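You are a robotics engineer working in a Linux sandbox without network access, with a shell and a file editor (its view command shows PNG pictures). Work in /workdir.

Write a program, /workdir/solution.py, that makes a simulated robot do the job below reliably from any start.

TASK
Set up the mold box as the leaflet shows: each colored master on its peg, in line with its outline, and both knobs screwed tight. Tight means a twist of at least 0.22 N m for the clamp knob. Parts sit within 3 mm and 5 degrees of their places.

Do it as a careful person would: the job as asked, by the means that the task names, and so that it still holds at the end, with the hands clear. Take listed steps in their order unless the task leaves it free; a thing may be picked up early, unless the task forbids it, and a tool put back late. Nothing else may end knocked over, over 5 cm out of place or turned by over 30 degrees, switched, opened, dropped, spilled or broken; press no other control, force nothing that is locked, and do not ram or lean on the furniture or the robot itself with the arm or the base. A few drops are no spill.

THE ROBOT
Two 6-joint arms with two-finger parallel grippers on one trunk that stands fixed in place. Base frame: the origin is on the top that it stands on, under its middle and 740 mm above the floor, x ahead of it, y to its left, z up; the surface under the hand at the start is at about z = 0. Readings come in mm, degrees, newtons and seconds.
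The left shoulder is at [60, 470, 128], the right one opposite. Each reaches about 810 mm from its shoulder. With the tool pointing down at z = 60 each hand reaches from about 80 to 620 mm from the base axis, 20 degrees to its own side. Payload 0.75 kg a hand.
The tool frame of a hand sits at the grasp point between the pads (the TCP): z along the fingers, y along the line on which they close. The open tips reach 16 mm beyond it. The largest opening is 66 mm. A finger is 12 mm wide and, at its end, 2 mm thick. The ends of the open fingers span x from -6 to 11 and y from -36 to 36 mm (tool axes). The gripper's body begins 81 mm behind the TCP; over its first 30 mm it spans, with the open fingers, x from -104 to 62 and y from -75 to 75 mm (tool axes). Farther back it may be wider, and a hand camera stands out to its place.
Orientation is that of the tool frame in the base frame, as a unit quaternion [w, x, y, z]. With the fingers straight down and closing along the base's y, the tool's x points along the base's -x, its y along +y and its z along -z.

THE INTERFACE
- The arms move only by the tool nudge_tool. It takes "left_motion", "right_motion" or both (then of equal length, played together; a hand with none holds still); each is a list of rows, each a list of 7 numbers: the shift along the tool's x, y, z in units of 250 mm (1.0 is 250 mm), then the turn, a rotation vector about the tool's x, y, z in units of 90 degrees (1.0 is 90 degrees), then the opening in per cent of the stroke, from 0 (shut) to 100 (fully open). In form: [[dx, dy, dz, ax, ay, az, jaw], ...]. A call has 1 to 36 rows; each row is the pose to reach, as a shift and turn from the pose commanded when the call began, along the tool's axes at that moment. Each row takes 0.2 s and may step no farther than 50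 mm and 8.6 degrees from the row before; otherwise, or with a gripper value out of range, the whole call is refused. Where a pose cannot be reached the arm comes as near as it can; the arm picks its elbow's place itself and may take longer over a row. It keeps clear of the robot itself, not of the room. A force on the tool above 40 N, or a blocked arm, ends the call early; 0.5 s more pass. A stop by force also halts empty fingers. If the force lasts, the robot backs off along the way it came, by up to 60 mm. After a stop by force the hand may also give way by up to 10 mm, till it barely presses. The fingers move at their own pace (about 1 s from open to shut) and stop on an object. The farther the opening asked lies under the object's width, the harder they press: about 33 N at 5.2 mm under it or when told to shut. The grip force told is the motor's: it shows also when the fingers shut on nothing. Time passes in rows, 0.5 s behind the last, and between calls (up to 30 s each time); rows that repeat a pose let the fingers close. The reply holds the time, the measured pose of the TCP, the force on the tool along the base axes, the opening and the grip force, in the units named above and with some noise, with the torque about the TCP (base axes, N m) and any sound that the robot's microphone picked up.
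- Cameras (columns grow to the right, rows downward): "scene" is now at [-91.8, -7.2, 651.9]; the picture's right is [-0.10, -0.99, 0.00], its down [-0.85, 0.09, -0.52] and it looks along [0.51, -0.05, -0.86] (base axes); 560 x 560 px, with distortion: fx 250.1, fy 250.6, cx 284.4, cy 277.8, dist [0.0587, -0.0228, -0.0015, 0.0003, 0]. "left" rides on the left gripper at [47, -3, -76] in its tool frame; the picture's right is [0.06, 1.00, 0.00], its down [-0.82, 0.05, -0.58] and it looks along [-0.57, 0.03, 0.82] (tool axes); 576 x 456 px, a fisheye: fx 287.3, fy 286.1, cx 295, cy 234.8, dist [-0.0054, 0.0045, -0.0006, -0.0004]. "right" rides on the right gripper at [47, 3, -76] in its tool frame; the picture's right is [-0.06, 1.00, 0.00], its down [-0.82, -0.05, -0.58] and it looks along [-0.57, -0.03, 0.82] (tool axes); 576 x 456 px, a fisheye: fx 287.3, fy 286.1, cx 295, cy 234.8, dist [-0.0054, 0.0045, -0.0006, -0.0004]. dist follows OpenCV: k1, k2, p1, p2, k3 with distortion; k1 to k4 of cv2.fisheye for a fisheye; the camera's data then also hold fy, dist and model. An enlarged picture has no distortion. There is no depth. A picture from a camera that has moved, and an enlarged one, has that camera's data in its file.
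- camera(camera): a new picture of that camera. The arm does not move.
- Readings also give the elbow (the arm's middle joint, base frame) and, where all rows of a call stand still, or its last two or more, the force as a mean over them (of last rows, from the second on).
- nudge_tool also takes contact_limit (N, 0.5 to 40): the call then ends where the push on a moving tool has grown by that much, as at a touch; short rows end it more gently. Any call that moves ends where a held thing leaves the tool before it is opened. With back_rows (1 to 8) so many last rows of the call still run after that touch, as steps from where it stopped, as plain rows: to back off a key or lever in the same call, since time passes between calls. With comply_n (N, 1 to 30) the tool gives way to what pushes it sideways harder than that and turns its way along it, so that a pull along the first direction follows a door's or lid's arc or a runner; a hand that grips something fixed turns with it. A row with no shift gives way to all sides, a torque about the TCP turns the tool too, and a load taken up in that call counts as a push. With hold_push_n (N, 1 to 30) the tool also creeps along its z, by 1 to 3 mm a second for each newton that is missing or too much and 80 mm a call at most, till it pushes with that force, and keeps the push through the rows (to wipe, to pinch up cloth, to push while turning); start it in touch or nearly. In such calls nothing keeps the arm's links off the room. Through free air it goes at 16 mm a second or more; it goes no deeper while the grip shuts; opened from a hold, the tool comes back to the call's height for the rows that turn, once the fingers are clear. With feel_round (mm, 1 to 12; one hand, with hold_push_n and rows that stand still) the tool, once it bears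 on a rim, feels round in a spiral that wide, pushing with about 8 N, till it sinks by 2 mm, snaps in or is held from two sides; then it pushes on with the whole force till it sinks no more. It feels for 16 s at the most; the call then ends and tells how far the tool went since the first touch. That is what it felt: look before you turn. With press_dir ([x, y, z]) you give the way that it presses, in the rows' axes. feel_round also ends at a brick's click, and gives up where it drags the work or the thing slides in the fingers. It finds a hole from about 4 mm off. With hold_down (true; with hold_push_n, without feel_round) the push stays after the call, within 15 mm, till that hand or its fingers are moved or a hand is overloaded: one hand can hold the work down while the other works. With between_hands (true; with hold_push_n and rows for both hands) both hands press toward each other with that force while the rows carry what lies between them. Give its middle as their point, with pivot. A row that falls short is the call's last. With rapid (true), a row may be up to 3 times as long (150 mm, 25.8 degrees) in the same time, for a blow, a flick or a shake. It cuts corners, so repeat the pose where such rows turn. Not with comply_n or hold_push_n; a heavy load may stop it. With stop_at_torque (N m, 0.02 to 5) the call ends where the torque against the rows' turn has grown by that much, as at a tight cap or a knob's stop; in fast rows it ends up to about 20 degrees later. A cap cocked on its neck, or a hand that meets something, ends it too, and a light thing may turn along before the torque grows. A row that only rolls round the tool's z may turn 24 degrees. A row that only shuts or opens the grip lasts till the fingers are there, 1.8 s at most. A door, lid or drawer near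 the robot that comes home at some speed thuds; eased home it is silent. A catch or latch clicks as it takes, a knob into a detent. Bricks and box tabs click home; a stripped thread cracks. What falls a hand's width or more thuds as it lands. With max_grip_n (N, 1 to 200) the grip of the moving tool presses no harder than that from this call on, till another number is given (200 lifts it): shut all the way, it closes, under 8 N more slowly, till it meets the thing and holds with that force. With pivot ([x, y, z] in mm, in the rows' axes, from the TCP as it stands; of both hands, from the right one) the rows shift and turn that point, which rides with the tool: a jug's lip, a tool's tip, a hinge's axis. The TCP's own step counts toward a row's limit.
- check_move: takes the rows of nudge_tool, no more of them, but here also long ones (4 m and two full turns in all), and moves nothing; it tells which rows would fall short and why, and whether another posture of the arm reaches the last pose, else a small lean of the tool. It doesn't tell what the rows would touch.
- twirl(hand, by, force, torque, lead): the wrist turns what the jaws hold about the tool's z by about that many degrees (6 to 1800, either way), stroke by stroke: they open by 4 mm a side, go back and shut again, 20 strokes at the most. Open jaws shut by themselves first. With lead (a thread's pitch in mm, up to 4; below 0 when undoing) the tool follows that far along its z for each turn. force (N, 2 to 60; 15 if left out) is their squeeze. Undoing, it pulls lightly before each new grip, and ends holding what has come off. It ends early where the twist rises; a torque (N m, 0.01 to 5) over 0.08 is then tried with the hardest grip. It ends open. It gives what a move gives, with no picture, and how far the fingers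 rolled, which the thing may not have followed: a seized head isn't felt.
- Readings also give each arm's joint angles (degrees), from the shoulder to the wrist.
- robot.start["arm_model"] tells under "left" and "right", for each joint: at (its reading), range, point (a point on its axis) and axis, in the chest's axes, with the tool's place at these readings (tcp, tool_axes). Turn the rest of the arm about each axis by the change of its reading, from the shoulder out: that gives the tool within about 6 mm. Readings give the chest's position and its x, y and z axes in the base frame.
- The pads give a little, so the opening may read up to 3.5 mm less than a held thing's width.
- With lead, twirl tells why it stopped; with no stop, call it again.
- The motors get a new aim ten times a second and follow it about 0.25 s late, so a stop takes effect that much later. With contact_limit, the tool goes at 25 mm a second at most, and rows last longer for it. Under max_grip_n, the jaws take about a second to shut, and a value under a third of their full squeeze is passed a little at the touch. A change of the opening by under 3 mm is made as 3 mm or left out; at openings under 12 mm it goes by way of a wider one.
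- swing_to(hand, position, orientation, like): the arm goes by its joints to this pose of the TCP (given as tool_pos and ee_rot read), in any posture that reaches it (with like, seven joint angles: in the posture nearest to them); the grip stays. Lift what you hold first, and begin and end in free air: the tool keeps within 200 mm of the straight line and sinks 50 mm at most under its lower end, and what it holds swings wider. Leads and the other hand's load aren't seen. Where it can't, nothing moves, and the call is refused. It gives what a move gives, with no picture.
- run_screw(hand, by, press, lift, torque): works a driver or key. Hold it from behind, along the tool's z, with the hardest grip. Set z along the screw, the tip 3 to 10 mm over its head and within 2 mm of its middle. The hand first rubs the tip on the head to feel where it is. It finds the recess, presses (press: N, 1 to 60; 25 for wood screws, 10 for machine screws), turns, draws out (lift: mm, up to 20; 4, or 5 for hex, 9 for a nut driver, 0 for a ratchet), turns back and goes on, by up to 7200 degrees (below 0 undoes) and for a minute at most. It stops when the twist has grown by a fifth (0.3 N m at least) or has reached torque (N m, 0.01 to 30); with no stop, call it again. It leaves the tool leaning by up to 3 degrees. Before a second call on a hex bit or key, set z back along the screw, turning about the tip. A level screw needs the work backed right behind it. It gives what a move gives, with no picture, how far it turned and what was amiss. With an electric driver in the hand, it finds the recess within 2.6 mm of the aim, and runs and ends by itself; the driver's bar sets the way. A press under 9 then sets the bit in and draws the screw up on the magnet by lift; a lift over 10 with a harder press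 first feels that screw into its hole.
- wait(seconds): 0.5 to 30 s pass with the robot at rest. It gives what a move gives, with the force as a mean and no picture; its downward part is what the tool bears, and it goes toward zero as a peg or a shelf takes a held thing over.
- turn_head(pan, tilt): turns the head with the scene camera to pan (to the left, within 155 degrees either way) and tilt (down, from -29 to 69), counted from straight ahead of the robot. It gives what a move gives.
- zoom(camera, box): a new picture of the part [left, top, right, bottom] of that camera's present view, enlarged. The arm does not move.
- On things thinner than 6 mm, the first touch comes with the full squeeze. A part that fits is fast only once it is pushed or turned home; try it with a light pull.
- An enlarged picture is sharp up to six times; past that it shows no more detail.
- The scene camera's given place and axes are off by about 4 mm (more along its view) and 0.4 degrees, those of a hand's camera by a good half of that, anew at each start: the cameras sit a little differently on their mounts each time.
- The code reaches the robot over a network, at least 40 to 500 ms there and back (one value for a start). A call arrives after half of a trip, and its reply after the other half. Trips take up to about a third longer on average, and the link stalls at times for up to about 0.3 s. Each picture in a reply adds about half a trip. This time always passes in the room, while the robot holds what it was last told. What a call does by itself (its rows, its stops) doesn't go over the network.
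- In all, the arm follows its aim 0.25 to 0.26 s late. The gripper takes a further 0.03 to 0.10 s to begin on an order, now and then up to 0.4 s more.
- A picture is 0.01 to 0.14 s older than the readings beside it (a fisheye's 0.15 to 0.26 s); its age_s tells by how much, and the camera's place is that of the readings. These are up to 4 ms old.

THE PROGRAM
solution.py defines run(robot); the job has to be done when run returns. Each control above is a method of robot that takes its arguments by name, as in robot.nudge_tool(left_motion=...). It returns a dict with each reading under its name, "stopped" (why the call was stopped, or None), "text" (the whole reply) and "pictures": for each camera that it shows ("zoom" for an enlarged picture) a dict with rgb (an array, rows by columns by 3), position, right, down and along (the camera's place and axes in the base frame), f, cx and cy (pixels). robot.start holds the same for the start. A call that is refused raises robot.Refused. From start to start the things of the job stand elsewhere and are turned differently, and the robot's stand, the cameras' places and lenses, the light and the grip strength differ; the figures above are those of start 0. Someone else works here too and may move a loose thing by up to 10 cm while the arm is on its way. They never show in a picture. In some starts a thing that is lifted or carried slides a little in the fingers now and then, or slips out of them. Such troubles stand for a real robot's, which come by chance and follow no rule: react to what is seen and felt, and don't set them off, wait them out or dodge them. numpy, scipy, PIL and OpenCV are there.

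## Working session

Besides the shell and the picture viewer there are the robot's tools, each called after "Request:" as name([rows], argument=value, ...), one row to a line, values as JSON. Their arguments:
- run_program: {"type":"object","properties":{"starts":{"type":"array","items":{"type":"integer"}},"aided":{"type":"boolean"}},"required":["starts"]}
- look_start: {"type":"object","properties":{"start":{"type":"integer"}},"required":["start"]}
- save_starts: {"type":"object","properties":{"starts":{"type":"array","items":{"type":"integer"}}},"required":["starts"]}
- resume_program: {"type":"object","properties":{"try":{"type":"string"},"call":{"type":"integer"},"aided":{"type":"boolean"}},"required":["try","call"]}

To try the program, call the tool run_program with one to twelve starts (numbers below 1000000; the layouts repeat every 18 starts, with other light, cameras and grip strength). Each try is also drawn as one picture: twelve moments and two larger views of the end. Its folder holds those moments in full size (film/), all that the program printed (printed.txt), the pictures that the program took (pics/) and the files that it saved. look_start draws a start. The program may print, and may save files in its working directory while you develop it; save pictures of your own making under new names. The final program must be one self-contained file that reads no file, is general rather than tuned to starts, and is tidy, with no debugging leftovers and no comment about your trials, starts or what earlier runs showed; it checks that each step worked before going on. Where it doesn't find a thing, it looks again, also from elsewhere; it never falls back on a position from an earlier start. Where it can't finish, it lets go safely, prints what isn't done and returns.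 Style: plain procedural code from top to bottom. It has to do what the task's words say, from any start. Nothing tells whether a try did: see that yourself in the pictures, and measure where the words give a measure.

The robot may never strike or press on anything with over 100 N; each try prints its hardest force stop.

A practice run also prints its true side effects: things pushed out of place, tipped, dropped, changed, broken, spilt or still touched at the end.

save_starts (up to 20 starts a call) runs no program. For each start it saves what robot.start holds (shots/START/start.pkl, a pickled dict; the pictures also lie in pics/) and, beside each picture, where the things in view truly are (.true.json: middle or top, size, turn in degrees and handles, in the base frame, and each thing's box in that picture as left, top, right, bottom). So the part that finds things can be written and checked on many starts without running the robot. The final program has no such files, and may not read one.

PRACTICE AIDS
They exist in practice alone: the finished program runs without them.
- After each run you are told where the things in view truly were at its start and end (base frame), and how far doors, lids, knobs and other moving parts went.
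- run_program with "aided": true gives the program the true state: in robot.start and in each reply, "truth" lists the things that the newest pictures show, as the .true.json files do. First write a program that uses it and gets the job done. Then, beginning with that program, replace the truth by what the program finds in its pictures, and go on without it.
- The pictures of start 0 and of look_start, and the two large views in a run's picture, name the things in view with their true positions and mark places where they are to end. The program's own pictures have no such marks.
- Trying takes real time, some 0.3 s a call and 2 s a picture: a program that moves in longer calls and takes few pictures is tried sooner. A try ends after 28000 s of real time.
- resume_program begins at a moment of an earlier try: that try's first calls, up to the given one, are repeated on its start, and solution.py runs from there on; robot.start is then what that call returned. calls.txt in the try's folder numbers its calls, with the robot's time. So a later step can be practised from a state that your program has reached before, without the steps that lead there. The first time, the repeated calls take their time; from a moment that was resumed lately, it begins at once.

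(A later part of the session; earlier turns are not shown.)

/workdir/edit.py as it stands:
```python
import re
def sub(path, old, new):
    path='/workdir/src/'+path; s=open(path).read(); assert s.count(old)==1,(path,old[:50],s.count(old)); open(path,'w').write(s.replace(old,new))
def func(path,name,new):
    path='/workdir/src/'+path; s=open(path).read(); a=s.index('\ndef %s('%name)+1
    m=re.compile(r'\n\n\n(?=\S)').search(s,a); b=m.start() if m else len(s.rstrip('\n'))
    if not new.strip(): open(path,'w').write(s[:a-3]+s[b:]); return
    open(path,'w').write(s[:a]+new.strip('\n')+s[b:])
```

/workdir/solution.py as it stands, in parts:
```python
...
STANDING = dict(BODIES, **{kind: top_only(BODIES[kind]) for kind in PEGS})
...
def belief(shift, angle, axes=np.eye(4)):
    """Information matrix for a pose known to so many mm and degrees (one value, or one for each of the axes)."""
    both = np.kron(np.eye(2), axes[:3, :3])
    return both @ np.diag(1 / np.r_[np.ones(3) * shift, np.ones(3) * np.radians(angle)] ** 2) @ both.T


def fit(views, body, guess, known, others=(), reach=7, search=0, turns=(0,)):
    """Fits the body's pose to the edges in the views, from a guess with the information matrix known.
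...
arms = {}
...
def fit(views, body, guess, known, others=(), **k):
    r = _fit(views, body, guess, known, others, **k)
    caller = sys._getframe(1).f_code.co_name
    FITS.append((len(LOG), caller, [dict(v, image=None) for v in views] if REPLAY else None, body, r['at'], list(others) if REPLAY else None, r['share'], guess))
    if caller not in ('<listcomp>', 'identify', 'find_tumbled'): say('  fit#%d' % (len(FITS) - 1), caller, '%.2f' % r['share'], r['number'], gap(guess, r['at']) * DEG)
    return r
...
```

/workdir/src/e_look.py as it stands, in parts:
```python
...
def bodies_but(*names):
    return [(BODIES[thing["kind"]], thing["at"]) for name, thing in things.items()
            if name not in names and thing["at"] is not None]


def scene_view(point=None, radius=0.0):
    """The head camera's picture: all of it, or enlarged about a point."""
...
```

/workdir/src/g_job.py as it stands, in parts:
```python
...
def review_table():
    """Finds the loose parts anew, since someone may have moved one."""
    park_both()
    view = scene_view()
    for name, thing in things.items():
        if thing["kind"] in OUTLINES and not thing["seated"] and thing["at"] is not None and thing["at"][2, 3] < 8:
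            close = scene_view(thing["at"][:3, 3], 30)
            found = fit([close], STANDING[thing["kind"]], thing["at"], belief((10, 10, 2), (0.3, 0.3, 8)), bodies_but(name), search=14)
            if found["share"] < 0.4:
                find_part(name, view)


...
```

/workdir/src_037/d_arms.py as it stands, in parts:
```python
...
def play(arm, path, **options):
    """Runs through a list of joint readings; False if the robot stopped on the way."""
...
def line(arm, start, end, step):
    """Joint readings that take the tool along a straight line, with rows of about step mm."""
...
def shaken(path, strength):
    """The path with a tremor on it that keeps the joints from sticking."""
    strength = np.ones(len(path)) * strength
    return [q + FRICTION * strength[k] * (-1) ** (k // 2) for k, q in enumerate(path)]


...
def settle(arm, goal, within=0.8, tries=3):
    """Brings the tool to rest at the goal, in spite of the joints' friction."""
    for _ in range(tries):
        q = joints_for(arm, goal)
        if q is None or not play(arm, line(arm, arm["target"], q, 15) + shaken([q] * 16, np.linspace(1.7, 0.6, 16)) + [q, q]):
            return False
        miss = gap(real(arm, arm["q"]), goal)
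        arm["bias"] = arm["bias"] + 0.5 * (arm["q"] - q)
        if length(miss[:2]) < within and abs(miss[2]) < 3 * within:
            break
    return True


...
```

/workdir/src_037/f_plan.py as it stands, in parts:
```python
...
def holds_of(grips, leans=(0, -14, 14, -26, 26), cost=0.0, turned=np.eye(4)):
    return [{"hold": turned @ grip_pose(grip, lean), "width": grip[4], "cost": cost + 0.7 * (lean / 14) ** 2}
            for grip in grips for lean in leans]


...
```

```bash
cd /workdir && python - <<'E'
s=open('src/a_head.py').read()
if not s.startswith('"""'):
    open('src/a_head.py','w').write('''"""Sets up the mold box: masters on their pegs, long walls, short walls, frame, and both knobs screwed tight.

Things are found by fitting models of their edges to the pictures. The base plate is the reference for the head
camera and both arms. Each part is looked at before it is gripped, in the fingers, and again on its seat.
"""
'''+s)
E
cat src/[a-y]_*.py > solution.py; python -m py_compile solution.py; wc solution.py; python -m pyflakes solution.py 2>&1 | head; python - <<'E'
import re,ast
s=open('/workdir/solution.py').read()
t=ast.parse(s)
names=[n.name for n in t.body if isinstance(n,ast.FunctionDef)]+[x.id for n in t.body if isinstance(n,ast.Assign) for tg in n.targets for x in ast.walk(tg) if isinstance(x,ast.Name)]
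print('unused',[n for n in names if len(re.findall(r'\b'+n+r'\b',s))<2]); print('dups',{n for n in names if names.count(n)>1})
print('long',[(i+1,len(l)) for i,l in enumerate(s.split('\n')) if len(l)>130])
print([l.strip() for l in s.split('\n') if '#' in l])
print(re.findall(r'open\(|pickle|truth|import \w+|print\(',s)); print('blank runs',len(re.findall(r'\n\n\n\n',s)))
for f in t.body:
    if isinstance(f,ast.FunctionDef):
        ids=[x for x in ast.walk(f) if isinstance(x,ast.Name)]
        st={x.id for x in ids if isinstance(x.ctx,ast.Store)}|{a.arg for a in f.args.args}; ld={x.id for x in ids if isinstance(x.ctx,ast.Load)}
        if st-ld-{'_'}: print(f.name,st-ld-{'_'})
for k in sorted(set(re.findall(r'"([a-z ]+)"',s))):
    if len(re.findall(r'"'+k+'"|\\b'+k+'=',s))<2: print('once',k,end='; ')
E
```

```text
 1807 11000 84079 solution.py
python3.13: No module named pyflakes
unused ['run']
dups set()
long [(725, 131), (1559, 135)]
['# ---------------------------------------------------------------- poses (4 x 4, mm)', '# ---------------------------------------------------------------- shapes of the things', '# of a master that stands on something only the top outline shows clearly', '# ---------------------------------------------------------------- pictures and edge fitting', '# ---------------------------------------------------------------- the arms', '# ---------------------------------------------------------------- finding things', '# much on the table is as dark as a knob', '# ---------------------------------------------------------------- planning grips and ways', '# x and y of the place between the pads, height of the fingertips, direction of closing, width there', '# how far above its seat a part first can touch something', '# ----------------------------------------------------------------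 handling', '# a push makes the soft arm creep outward, so the aim is a little inward', '# ---------------------------------------------------------------- the knobs', "# twists in N m above the wrist's own friction", '# ---------------------------------------------------------------- the job', '# one knob tightened alone would lever the frame up, so both go on first and are tightened in turn']
['import product', 'import cv2', 'import numpy', 'import gaussian_filter1d', 'import ConvexHull', 'import Rotation', 'print(']
blank runs 2
once  foot; once  if left else ; once along; once chest position; once dist; once down; once fy; once ignore; once ij; once left; once nearest; once out of reach; once range; once tcp; once text; once the knobs did not get tight; once wall; once zoom; 
```

```bash
cd /workdir && python - <<'E'
from edit import *
import glob,re
sub('d_arms.py', '''        if q is None or not play(arm, line(arm, arm["target"], q, 15) + shaken([q] * 16, np.linspace(1.7, 0.6, 16)) + [q, q]):
''', '''        fading = np.linspace(1.7, 0.6, 16)
        if q is None or not play(arm, line(arm, arm["target"], q, 15) + shaken([q] * 16, fading) + [q, q]):
''')
for f in sorted(glob.glob('src/[a-y]_*.py')):
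    s=open(f).read().strip('\n')+'\n'
    open(f,'w').write(s if 'a_head' in f else '\n\n'+s)
E
cat src/[a-y]_*.py > solution.py; awk 'length>128 {print NR": "$0}' solution.py
```

```text
724:     things[name] = {"kind": kind, "at": at, "seated": False, "doubtful": False, "slot": None, "trail": [], "tries": 0, "misses": 0}
1011:         return holds + holds_of([(x, 57.4, 0.5, 90, 14) for x in (-45, 45)] + [(77.4, y, 0.5, 0, 14) for y in (-33, 33)], cost=3)
1558:             found = fit([close], STANDING[thing["kind"]], thing["at"], belief((10, 10, 2), (0.3, 0.3, 8)), bodies_but(name), search=14)
```

```bash
cd /workdir && python - <<'E'
from edit import *
sub('e_look.py', '''"doubtful": False, "slot": None, "trail": [], "tries": 0, "misses": 0}''', '''"doubtful": False,
                    "slot": None, "trail": [], "tries": 0, "misses": 0}''')
sub('f_plan.py', '''        return holds + holds_of([(x, 57.4, 0.5, 90, 14) for x in (-45, 45)] + [(77.4, y, 0.5, 0, 14) for y in (-33, 33)], cost=3)
''', '''        off_centre = [(x, 57.4, 0.5, 90, 14) for x in (-45, 45)] + [(77.4, y, 0.5, 0, 14) for y in (-33, 33)]
        return holds + holds_of(off_centre, cost=3)
''')
sub('g_job.py', '''            close = scene_view(thing["at"][:3, 3], 30)
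            found = fit([close], STANDING[thing["kind"]], thing["at"], belief((10, 10, 2), (0.3, 0.3, 8)), bodies_but(name), search=14)
''', '''            close, known = scene_view(thing["at"][:3, 3], 30), belief((10, 10, 2), (0.3, 0.3, 8))
            found = fit([close], STANDING[thing["kind"]], thing["at"], known, bodies_but(name), search=14)
''')
E
cat src/[a-y]_*.py > solution.py; python -m py_compile solution.py && md5sum solution.py && cp solution.py final_039.py
```

```text
d96a1703b62ced61b7d7dfc9676471e0  solution.py
```

Request:
run_program(starts=[78,79,80,81,82,83,84,85,86,87])

```text
start 78: the program ran to its end; ended at 1993 s after 707 calls; force stops 0; side effects: none; picture: runs/039_start78/film.png
truly, at the start (base frame, mm): heart master middle [547.0, -447.0, 9.0], turned 59.0 degrees; star master middle [359.0, 117.0, 9.0], turned -35.0 degrees; drop master middle [141.0, -211.0, 9.0], turned 68.0 degrees; hexagon master middle [447.0, -244.0, 9.0], turned 147.0 degrees; long wall middle [169.0, 235.0, 29.0], turned -72.0 degrees; short wall middle [129.0, 222.0, 29.0], turned -72.0 degrees; long wall middle [249.0, 262.0, 29.0], turned -72.0 degrees; short wall middle [209.0, 249.0, 29.0], turned -72.0 degrees; clamp frame middle [331.0, -387.0, 18.0], turned -96.0 degrees; clamp knob middle [443.0, -47.0, 10.0], turned 118.0 degrees; clamp knob middle [179.0, -36.0, 10.0], turned -58.0 degrees; frame rest middle [331.0, -387.0, 7.0], turned -96.0 degrees; wall rack middle [189.0, 242.0, 9.0], turned -72.0 degrees; leaflet middle [609.0, -85.0, 133.0], turned -92.0 degrees
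truly, at the end (base frame, mm): heart master middle [307.0, -16.0, 27.0], turned -90.0 degrees; star master middle [308.0, -82.0, 27.0], turned -18.0 degrees; drop master middle [261.0, -16.0, 27.0], turned -92.0 degrees; hexagon master middle [260.0, -84.0, 27.0], turned 150.0 degrees; long wall middle [231.0, -50.0, 34.0], turned -90.0 degrees; short wall middle [285.0, 24.0, 35.0], turned 0.0 degrees; long wall middle [340.0, -50.0, 34.0], turned -90.0 degrees; short wall middle [285.0, -124.0, 35.0], turned -180.0 degrees; clamp frame middle [284.0, -50.0, 61.0], turned -90.0 degrees; clamp knob middle [285.0, -152.0, 74.0], turned -166.0 degrees; clamp knob middle [285.0, 52.0, 74.0], turned 16.0 degrees; frame rest middle [331.0, -387.0, 7.0], turned -96.0 degrees; wall rack middle [186.0, 242.0, 9.0], turned -71.0 degrees
The mold box is set up and both knobs are tight.

start 79: the program ran to its end; ended at 1926 s after 701 calls; force stops 0; side effects: none; picture: runs/039_start79/film.png
truly, at the start (base frame, mm): heart master middle [377.0, -383.0, 9.0], turned 53.0 degrees; star master middle [117.0, 4.0, 9.0], turned 70.0 degrees; drop master middle [542.0, -390.0, 9.0], turned -68.0 degrees; hexagon master middle [411.0, -130.0, 9.0], turned -54.0 degrees; long wall middle [252.0, 271.0, 29.0], turned -96.0 degrees; short wall middle [211.0, 276.0, 29.0], turned -96.0 degrees; long wall middle [336.0, 262.0, 29.0], turned -96.0 degrees; short wall middle [294.0, 267.0, 29.0], turned -96.0 degrees; clamp frame middle [186.0, -281.0, 18.0], turned -72.0 degrees; clamp knob middle [479.0, 345.0, 10.0], turned 27.0 degrees; clamp knob middle [146.0, 109.0, 10.0], turned 167.0 degrees; wall rack middle [273.0, 269.0, 9.0], turned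 -96.0 degrees; frame rest middle [186.0, -281.0, 7.0], turned -72.0 degrees; leaflet middle [571.0, -120.0, 133.0], turned -89.0 degrees
truly, at the end (base frame, mm): heart master middle [308.0, -16.0, 27.0], turned -89.0 degrees; star master middle [307.0, -86.0, 27.0], turned -160.0 degrees; drop master middle [261.0, -16.0, 27.0], turned -90.0 degrees; hexagon master middle [260.0, -84.0, 27.0], turned -89.0 degrees; long wall middle [231.0, -50.0, 34.0], turned -90.0 degrees; short wall middle [285.0, 24.0, 34.0], turned 0.0 degrees; long wall middle [340.0, -50.0, 34.0], turned -90.0 degrees; short wall middle [285.0, -124.0, 34.0], turned -180.0 degrees; clamp frame middle [286.0, -49.0, 61.0], turned -90.0 degrees; clamp knob middle [285.0, 52.0, 74.0], turned 101.0 degrees; clamp knob middle [285.0, -152.0, 74.0], turned -47.0 degrees; wall rack middle [269.0, 271.0, 9.0], turned -96.0 degrees; frame rest middle [186.0, -281.0, 7.0], turned -72.0 degrees; leaflet middle [571.0, -120.0, 133.0], turned -89.0 degrees
The mold box is set up and both knobs are tight.

start 80: the program ran to its end; ended at 1631 s after 612 calls; force stops 0; side effects: none; picture: runs/039_start80/film.png
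truly, at the start (base frame, mm): heart master middle [400.0, -177.0, 9.0], turned 77.0 degrees; star master middle [399.0, 97.0, 9.0], turned 109.0 degrees; drop master middle [370.0, -243.0, 9.0], turned -30.0 degrees; hexagon master middle [331.0, -344.0, 9.0], turned -129.0 degrees; long wall middle [371.0, 332.0, 29.0], turned -98.0 degrees; short wall middle [329.0, 338.0, 29.0], turned -98.0 degrees; long wall middle [454.0, 321.0, 29.0], turned -98.0 degrees; short wall middle [413.0, 327.0, 29.0], turned -98.0 degrees; clamp frame middle [170.0, -232.0, 18.0], turned -92.0 degrees; clamp knob middle [43.0, 327.0, 10.0], turned -84.0 degrees; clamp knob middle [468.0, 60.0, 10.0], turned -177.0 degrees; wall rack middle [392.0, 330.0, 9.0], turned -98.0 degrees; frame rest middle [170.0, -232.0, 7.0], turned -92.0 degrees; leaflet middle [606.0, 167.0, 133.0], turned -89.0 degrees
truly, at the end (base frame, mm): heart master middle [307.0, 84.0, 27.0], turned -92.0 degrees; star master middle [305.0, 15.0, 27.0], turned 126.0 degrees; drop master middle [261.0, 84.0, 27.0], turned -91.0 degrees; hexagon master middle [260.0, 16.0, 27.0], turned -150.0 degrees; long wall middle [230.0, 50.0, 35.0], turned -90.0 degrees; short wall middle [284.0, 124.0, 35.0], turned 0.0 degrees; long wall middle [339.0, 50.0, 34.0], turned -90.0 degrees; short wall middle [285.0, -25.0, 35.0], turned 0.0 degrees; clamp frame middle [285.0, 51.0, 61.0], turned -90.0 degrees; clamp knob middle [285.0, 152.0, 74.0], turned -157.0 degrees; clamp knob middle [285.0, -52.0, 74.0], turned -31.0 degrees; wall rack middle [390.0, 329.0, 9.0], turned -99.0 degrees; frame rest middle [170.0, -232.0, 7.0], turned -92.0 degrees; leaflet middle [606.0, 167.0, 133.0], turned -89.0 degrees
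The mold box is set up and both knobs are tight.

start 81: the program ran to its end; ended at 1696 s after 615 calls; force stops 0; side effects: none; picture: runs/039_start81/film.png
truly, at the start (base frame, mm): heart master middle [541.0, -289.0, 9.0], turned -108.0 degrees; star master middle [388.0, -212.0, 9.0], turned 122.0 degrees; drop master middle [383.0, -108.0, 9.0], turned -54.0 degrees; hexagon master middle [255.0, -426.0, 9.0], turned -133.0 degrees; long wall middle [184.0, 263.0, 29.0], turned -91.0 degrees; short wall middle [142.0, 264.0, 29.0], turned -91.0 degrees; long wall middle [268.0, 261.0, 29.0], turned -91.0 degrees; short wall middle [226.0, 262.0, 29.0], turned -91.0 degrees; clamp frame middle [231.0, -235.0, 18.0], turned -102.0 degrees; clamp knob middle [333.0, 423.0, 10.0], turned -119.0 degrees; clamp knob middle [367.0, 256.0, 10.0], turned -36.0 degrees; frame rest middle [231.0, -235.0, 7.0], turned -102.0 degrees; wall rack middle [205.0, 262.0, 9.0], turned -91.0 degrees; leaflet middle [577.0, 45.0, 133.0], turned -91.0 degrees
truly, at the end (base frame, mm): heart master middle [258.0, 34.0, 27.0], turned -90.0 degrees; star master middle [256.0, -35.0, 27.0], turned 126.0 degrees; drop master middle [211.0, 34.0, 27.0], turned -90.0 degrees; hexagon master middle [210.0, -34.0, 27.0], turned -30.0 degrees; long wall middle [181.0, 0.0, 34.0], turned -90.0 degrees; short wall middle [235.0, 74.0, 34.0], turned 0.0 degrees; long wall middle [290.0, 0.0, 34.0], turned -90.0 degrees; short wall middle [235.0, -75.0, 34.0], turned 0.0 degrees; clamp frame middle [235.0, 1.0, 61.0], turned -90.0 degrees; clamp knob middle [235.0, 102.0, 74.0], turned -74.0 degrees; clamp knob middle [235.0, -102.0, 74.0], turned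 64.0 degrees; wall rack middle [199.0, 264.0, 9.0], turned -91.0 degrees; frame rest middle [231.0, -235.0, 7.0], turned -102.0 degrees
The mold box is set up and both knobs are tight.

start 82: the program ran to its end; ended at 2079 s after 741 calls; force stops 0; side effects: none; picture: runs/039_start82/film.png
truly, at the start (base frame, mm): heart master middle [511.0, -404.0, 9.0], turned 154.0 degrees; star master middle [474.0, -273.0, 9.0], turned 122.0 degrees; drop master middle [122.0, 52.0, 9.0], turned 94.0 degrees; hexagon master middle [142.0, -192.0, 9.0], turned -66.0 degrees; long wall middle [309.0, 256.0, 29.0], turned -74.0 degrees; short wall middle [269.0, 244.0, 29.0], turned -74.0 degrees; long wall middle [390.0, 279.0, 29.0], turned -74.0 degrees; short wall middle [349.0, 268.0, 29.0], turned -74.0 degrees; clamp frame middle [342.0, -243.0, 18.0], turned -97.0 degrees; clamp knob middle [170.0, 260.0, 10.0], turned 178.0 degrees; clamp knob middle [387.0, 79.0, 10.0], turned -30.0 degrees; frame rest middle [342.0, -243.0, 7.0], turned -97.0 degrees; leaflet middle [585.0, 27.0, 133.0], turned -76.0 degrees; wall rack middle [329.0, 262.0, 9.0], turned -74.0 degrees
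truly, at the end (base frame, mm): heart master middle [307.0, 34.0, 27.0], turned -91.0 degrees; star master middle [305.0, -35.0, 27.0], turned 126.0 degrees; drop master middle [261.0, 34.0, 27.0], turned -91.0 degrees; hexagon master middle [260.0, -34.0, 27.0], turned -30.0 degrees; long wall middle [231.0, 0.0, 34.0], turned -90.0 degrees; short wall middle [284.0, 74.0, 34.0], turned 0.0 degrees; long wall middle [339.0, 0.0, 34.0], turned -90.0 degrees; short wall middle [285.0, -75.0, 34.0], turned 0.0 degrees; clamp frame middle [285.0, 1.0, 61.0], turned -90.0 degrees; clamp knob middle [285.0, 102.0, 74.0], turned -62.0 degrees; clamp knob middle [285.0, -102.0, 74.0], turned 2.0 degrees; wall rack middle [325.0, 262.0, 9.0], turned -75.0 degrees; frame rest middle [342.0, -243.0, 7.0], turned -97.0 degrees
The mold box is set up and both knobs are tight.

start 83: the program ran to its end; ended at 1794 s after 622 calls; force stops 0; side effects: none; picture: runs/039_start83/film.png
truly, at the start (base frame, mm): heart master middle [424.0, -401.0, 9.0], turned -107.0 degrees; star master middle [379.0, -93.0, 9.0], turned 27.0 degrees; drop master middle [426.0, -222.0, 9.0], turned -25.0 degrees; hexagon master middle [80.0, -267.0, 9.0], turned 36.0 degrees; long wall middle [292.0, 203.0, 29.0], turned -101.0 degrees; short wall middle [251.0, 211.0, 29.0], turned -101.0 degrees; long wall middle [374.0, 186.0, 29.0], turned -101.0 degrees; short wall middle [333.0, 195.0, 29.0], turned -101.0 degrees; clamp frame middle [264.0, -389.0, 18.0], turned -91.0 degrees; clamp knob middle [388.0, -1.0, 10.0], turned 17.0 degrees; clamp knob middle [163.0, 189.0, 10.0], turned -136.0 degrees; wall rack middle [312.0, 199.0, 9.0], turned -101.0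 degrees; leaflet middle [563.0, -175.0, 133.0], turned -89.0 degrees; frame rest middle [264.0, -389.0, 7.0], turned -91.0 degrees
truly, at the end (base frame, mm): heart master middle [258.0, -66.0, 27.0], turned -90.0 degrees; star master middle [258.0, -132.0, 27.0], turned -17.0 degrees; drop master middle [211.0, -66.0, 27.0], turned -91.0 degrees; hexagon master middle [210.0, -134.0, 27.0], turned 30.0 degrees; long wall middle [181.0, -100.0, 34.0], turned -90.0 degrees; short wall middle [235.0, -26.0, 34.0], turned 0.0 degrees; long wall middle [289.0, -100.0, 34.0], turned -90.0 degrees; short wall middle [235.0, -174.0, 34.0], turned 180.0 degrees; clamp frame middle [235.0, -99.0, 61.0], turned -90.0 degrees; clamp knob middle [235.0, -202.0, 74.0], turned 41.0 degrees; clamp knob middle [235.0, 2.0, 74.0], turned -68.0 degrees; frame rest middle [264.0, -389.0, 7.0], turned -91.0 degrees; wall rack middle [303.0, 202.0, 9.0], turned -102.0 degrees; leaflet middle [563.0, -175.0, 133.0], turned -89.0 degrees
The mold box is set up and both knobs are tight.

start 84: the program ran to its end; ended at 1658 s after 638 calls; force stops 0; side effects: none; picture: runs/039_start84/film.png
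truly, at the start (base frame, mm): heart master middle [507.0, -244.0, 9.0], turned -166.0 degrees; star master middle [430.0, -89.0, 9.0], turned -162.0 degrees; drop master middle [148.0, 36.0, 9.0], turned -66.0 degrees; hexagon master middle [423.0, 47.0, 9.0], turned -69.0 degrees; long wall middle [290.0, 316.0, 29.0], turned -81.0 degrees; short wall middle [248.0, 309.0, 29.0], turned -81.0 degrees; long wall middle [373.0, 330.0, 29.0], turned -81.0 degrees; short wall middle [331.0, 323.0, 29.0], turned -81.0 degrees; clamp frame middle [196.0, -265.0, 18.0], turned -68.0 degrees; clamp knob middle [489.0, 345.0, 10.0], turned 69.0 degrees; clamp knob middle [144.0, 181.0, 10.0], turned -71.0 degrees; wall rack middle [310.0, 320.0, 9.0], turned -81.0 degrees; leaflet middle [631.0, 67.0, 133.0], turned -96.0 degrees; frame rest middle [196.0, -265.0, 7.0], turned -68.0 degrees
truly, at the end (base frame, mm): heart master middle [308.0, 84.0, 27.0], turned -89.0 degrees; star master middle [308.0, 14.0, 27.0], turned -162.0 degrees; drop master middle [260.0, 84.0, 27.0], turned -92.0 degrees; hexagon master middle [260.0, 16.0, 27.0], turned -29.0 degrees; long wall middle [231.0, 50.0, 34.0], turned -90.0 degrees; short wall middle [285.0, 124.0, 34.0], turned 0.0 degrees; long wall middle [340.0, 50.0, 34.0], turned -90.0 degrees; short wall middle [285.0, -25.0, 34.0], turned 0.0 degrees; clamp frame middle [285.0, 51.0, 61.0], turned -90.0 degrees; clamp knob middle [285.0, 152.0, 74.0], turned 78.0 degrees; clamp knob middle [285.0, -52.0, 74.0], turned -2.0 degrees; wall rack middle [307.0, 320.0, 9.0], turned -80.0 degrees; frame rest middle [196.0, -265.0, 7.0], turned -68.0 degrees
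The mold box is set up and both knobs are tight.

start 85: the program ran to its end; ended at 1637 s after 616 calls; force stops 0; side effects: none; picture: runs/039_start85/film.png
truly, at the start (base frame, mm): heart master middle [380.0, -276.0, 9.0], turned -162.0 degrees; star master middle [441.0, 235.0, 9.0], turned 94.0 degrees; drop master middle [413.0, -57.0, 9.0], turned 92.0 degrees; hexagon master middle [523.0, -210.0, 9.0], turned -64.0 degrees; long wall middle [230.0, 320.0, 29.0], turned -102.0 degrees; short wall middle [189.0, 329.0, 29.0], turned -102.0 degrees; long wall middle [312.0, 302.0, 29.0], turned -102.0 degrees; short wall middle [271.0, 311.0, 29.0], turned -102.0 degrees; clamp frame middle [178.0, -216.0, 18.0], turned -68.0 degrees; clamp knob middle [421.0, 17.0, 10.0], turned -96.0 degrees; clamp knob middle [550.0, 379.0, 10.0], turned -136.0 degrees; wall rack middle [250.0, 316.0, 9.0], turned -102.0 degrees; frame rest middle [178.0, -216.0, 7.0], turned -68.0 degrees; leaflet middle [608.0, 93.0, 133.0], turned -92.0 degrees
truly, at the end (base frame, mm): heart master middle [307.0, 84.0, 27.0], turned -90.0 degrees; star master middle [308.0, 14.0, 27.0], turned -162.0 degrees; drop master middle [261.0, 84.0, 27.0], turned -89.0 degrees; hexagon master middle [260.0, 16.0, 27.0], turned -31.0 degrees; long wall middle [230.0, 50.0, 35.0], turned -90.0 degrees; short wall middle [285.0, 124.0, 34.0], turned 0.0 degrees; long wall middle [339.0, 50.0, 34.0], turned -90.0 degrees; short wall middle [285.0, -25.0, 34.0], turned 0.0 degrees; clamp frame middle [285.0, 51.0, 61.0], turned -90.0 degrees; clamp knob middle [285.0, -52.0, 74.0], turned 97.0 degrees; clamp knob middle [285.0, 152.0, 74.0], turned 65.0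 degrees; wall rack middle [252.0, 316.0, 9.0], turned -102.0 degrees; frame rest middle [178.0, -216.0, 7.0], turned -68.0 degrees
The mold box is set up and both knobs are tight.

start 86: the program ran to its end; ended at 1892 s after 636 calls; force stops 0; side effects: none; picture: runs/039_start86/film.png
truly, at the start (base frame, mm): heart master middle [479.0, -307.0, 9.0], turned -138.0 degrees; star master middle [557.0, -430.0, 9.0], turned 118.0 degrees; drop master middle [160.0, -144.0, 9.0], turned -167.0 degrees; hexagon master middle [423.0, -223.0, 9.0], turned -76.0 degrees; long wall middle [210.0, 268.0, 29.0], turned -108.0 degrees; short wall middle [170.0, 281.0, 29.0], turned -108.0 degrees; long wall middle [290.0, 243.0, 29.0], turned -108.0 degrees; short wall middle [250.0, 255.0, 29.0], turned -108.0 degrees; clamp frame middle [278.0, -330.0, 18.0], turned -69.0 degrees; clamp knob middle [151.0, 138.0, 10.0], turned 11.0 degrees; clamp knob middle [404.0, 323.0, 10.0], turned 140.0 degrees; wall rack middle [230.0, 262.0, 9.0], turned -108.0 degrees; frame rest middle [278.0, -330.0, 7.0], turned -69.0 degrees; leaflet middle [628.0, -15.0, 133.0], turned -88.0 degrees
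truly, at the end (base frame, mm): heart master middle [307.0, -16.0, 27.0], turned -90.0 degrees; star master middle [306.0, -85.0, 27.0], turned 126.0 degrees; drop master middle [261.0, -16.0, 27.0], turned -89.0 degrees; hexagon master middle [260.0, -84.0, 27.0], turned -30.0 degrees; long wall middle [231.0, -50.0, 34.0], turned -90.0 degrees; short wall middle [285.0, 24.0, 34.0], turned 0.0 degrees; long wall middle [339.0, -50.0, 34.0], turned -90.0 degrees; short wall middle [285.0, -124.0, 34.0], turned -180.0 degrees; clamp frame middle [286.0, -49.0, 61.0], turned -90.0 degrees; clamp knob middle [285.0, -152.0, 74.0], turned 139.0 degrees; clamp knob middle [285.0, 52.0, 74.0], turned -168.0 degrees; frame rest middle [278.0, -330.0, 7.0], turned -68.0 degrees; wall rack middle [225.0, 265.0, 9.0], turned -107.0 degrees
The mold box is set up and both knobs are tight.

start 87: the program ran to its end; ended at 1689 s after 580 calls; force stops 0; side effects: none; picture: runs/039_start87/film.png
truly, at the start (base frame, mm): heart master middle [436.0, -98.0, 9.0], turned 157.0 degrees; star master middle [419.0, -171.0, 9.0], turned 131.0 degrees; drop master middle [352.0, -385.0, 9.0], turned 46.0 degrees; hexagon master middle [85.0, -17.0, 9.0], turned -131.0 degrees; long wall middle [331.0, 359.0, 29.0], turned -96.0 degrees; short wall middle [290.0, 363.0, 29.0], turned -96.0 degrees; long wall middle [415.0, 351.0, 29.0], turned -96.0 degrees; short wall middle [373.0, 355.0, 29.0], turned -96.0 degrees; clamp frame middle [306.0, -213.0, 18.0], turned -89.0 degrees; clamp knob middle [162.0, 82.0, 10.0], turned -2.0 degrees; clamp knob middle [553.0, 398.0, 10.0], turned -119.0 degrees; frame rest middle [306.0, -213.0, 7.0],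 turned -89.0 degrees; wall rack middle [352.0, 357.0, 9.0], turned -96.0 degrees; leaflet middle [609.0, 101.0, 133.0], turned -82.0 degrees
truly, at the end (base frame, mm): heart master middle [307.0, 84.0, 27.0], turned -91.0 degrees; star master middle [305.0, 15.0, 27.0], turned 127.0 degrees; drop master middle [260.0, 84.0, 27.0], turned -89.0 degrees; hexagon master middle [260.0, 16.0, 27.0], turned 150.0 degrees; long wall middle [231.0, 49.0, 34.0], turned -90.0 degrees; short wall middle [285.0, 124.0, 34.0], turned 0.0 degrees; long wall middle [340.0, 50.0, 34.0], turned -90.0 degrees; short wall middle [285.0, -25.0, 35.0], turned 0.0 degrees; clamp frame middle [285.0, 51.0, 61.0], turned -90.0 degrees; clamp knob middle [285.0, -52.0, 75.0], turned 50.0 degrees; clamp knob middle [285.0, 152.0, 74.0], turned -88.0 degrees; wall rack middle [345.0, 358.0, 9.0], turned -97.0 degrees; frame rest middle [306.0, -213.0, 7.0], turned -89.0 degrees
The mold box is set up and both knobs are tight.
```

```bash
cd /workdir; md5sum solution.py final_039.py runs/039_start78/solution.py; ls runs/039_start78 runs/039_start78/film | head -40; sed -n '1,4p;560,566p' runs/039_start78/calls.txt | cut -c1-220; for d in runs/039_start*; do echo "$d $(wc -l < $d/calls.txt) $(grep -ciE 'left the tool|stopped|refus|thud' $d/calls.txt)"; done
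```

```text
d96a1703b62ced61b7d7dfc9676471e0  solution.py
d96a1703b62ced61b7d7dfc9676471e0  final_039.py
d96a1703b62ced61b7d7dfc9676471e0  runs/039_start78/solution.py
runs/039_start78:
calls.txt
film
film.png
pics
printed.txt
solution.py

runs/039_start78/film:
00_0s.png
01_50s.png
02_123s.png
03_182s.png
04_293s.png
05_465s.png
06_748s.png
07_939s.png
08_1165s.png
09_1362s.png
10_1686s.png
11_1993s.png
1 2.2 s swing_to
2 3.5 s swing_to
3 3.6 s camera
4 4.6 s zoom
560 1686.4 s nudge_tool
561 1690.7 s nudge_tool
562 1692.1 s nudge_tool
563 1696.6 s nudge_tool
564 1698.2 s nudge_tool
565 1700.1 s nudge_tool
566 1701.9 s nudge_tool
runs/039_start78 707 0
runs/039_start79 701 0
runs/039_start80 612 0
runs/039_start81 615 0
runs/039_start82 741 0
runs/039_start83 622 0
runs/039_start84 638 0
runs/039_start85 616 0
runs/039_start86 636 0
runs/039_start87 580 0
```

```bash
cd /workdir && md5sum solution.py final_039.py && wc -l solution.py && ls runs | grep '^039' && for s in 78 79 80 81 82 83 84 85 86 87; do echo "== $s"; ls runs/039_start$s; cat runs/039_start$s/printed.txt | tail -5; wc -l runs/039_start$s/calls.txt; ls runs/039_start$s/pics | wc -l; done
```

```text
d96a1703b62ced61b7d7dfc9676471e0  solution.py
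d96a1703b62ced61b7d7dfc9676471e0  final_039.py
1808 solution.py
039_start78
039_start79
039_start80
039_start81
039_start82
039_start83
039_start84
039_start85
039_start86
039_start87
== 78
calls.txt
film
film.png
pics
printed.txt
solution.py
The mold box is set up and both knobs are tight.
707 runs/039_start78/calls.txt
248
== 79
calls.txt
film
film.png
pics
printed.txt
solution.py
The mold box is set up and both knobs are tight.
701 runs/039_start79/calls.txt
272
== 80
calls.txt
film
film.png
pics
printed.txt
solution.py
The mold box is set up and both knobs are tight.
612 runs/039_start80/calls.txt
224
== 81
calls.txt
film
film.png
pics
printed.txt
solution.py
The mold box is set up and both knobs are tight.
615 runs/039_start81/calls.txt
220
== 82
calls.txt
film
film.png
pics
printed.txt
solution.py
The mold box is set up and both knobs are tight.
741 runs/039_start82/calls.txt
254
== 83
calls.txt
film
film.png
pics
printed.txt
solution.py
The mold box is set up and both knobs are tight.
622 runs/039_start83/calls.txt
230
== 84
calls.txt
film
film.png
pics
printed.txt
solution.py
The mold box is set up and both knobs are tight.
638 runs/039_start84/calls.txt
234
== 85
calls.txt
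film
film.png
pics
printed.txt
solution.py
The mold box is set up and both knobs are tight.
616 runs/039_start85/calls.txt
228
== 86
calls.txt
film
film.png
pics
printed.txt
solution.py
The mold box is set up and both knobs are tight.
636 runs/039_start86/calls.txt
228
== 87
calls.txt
film
film.png
pics
printed.txt
solution.py
The mold box is set up and both knobs are tight.
580 runs/039_start87/calls.txt
198
```

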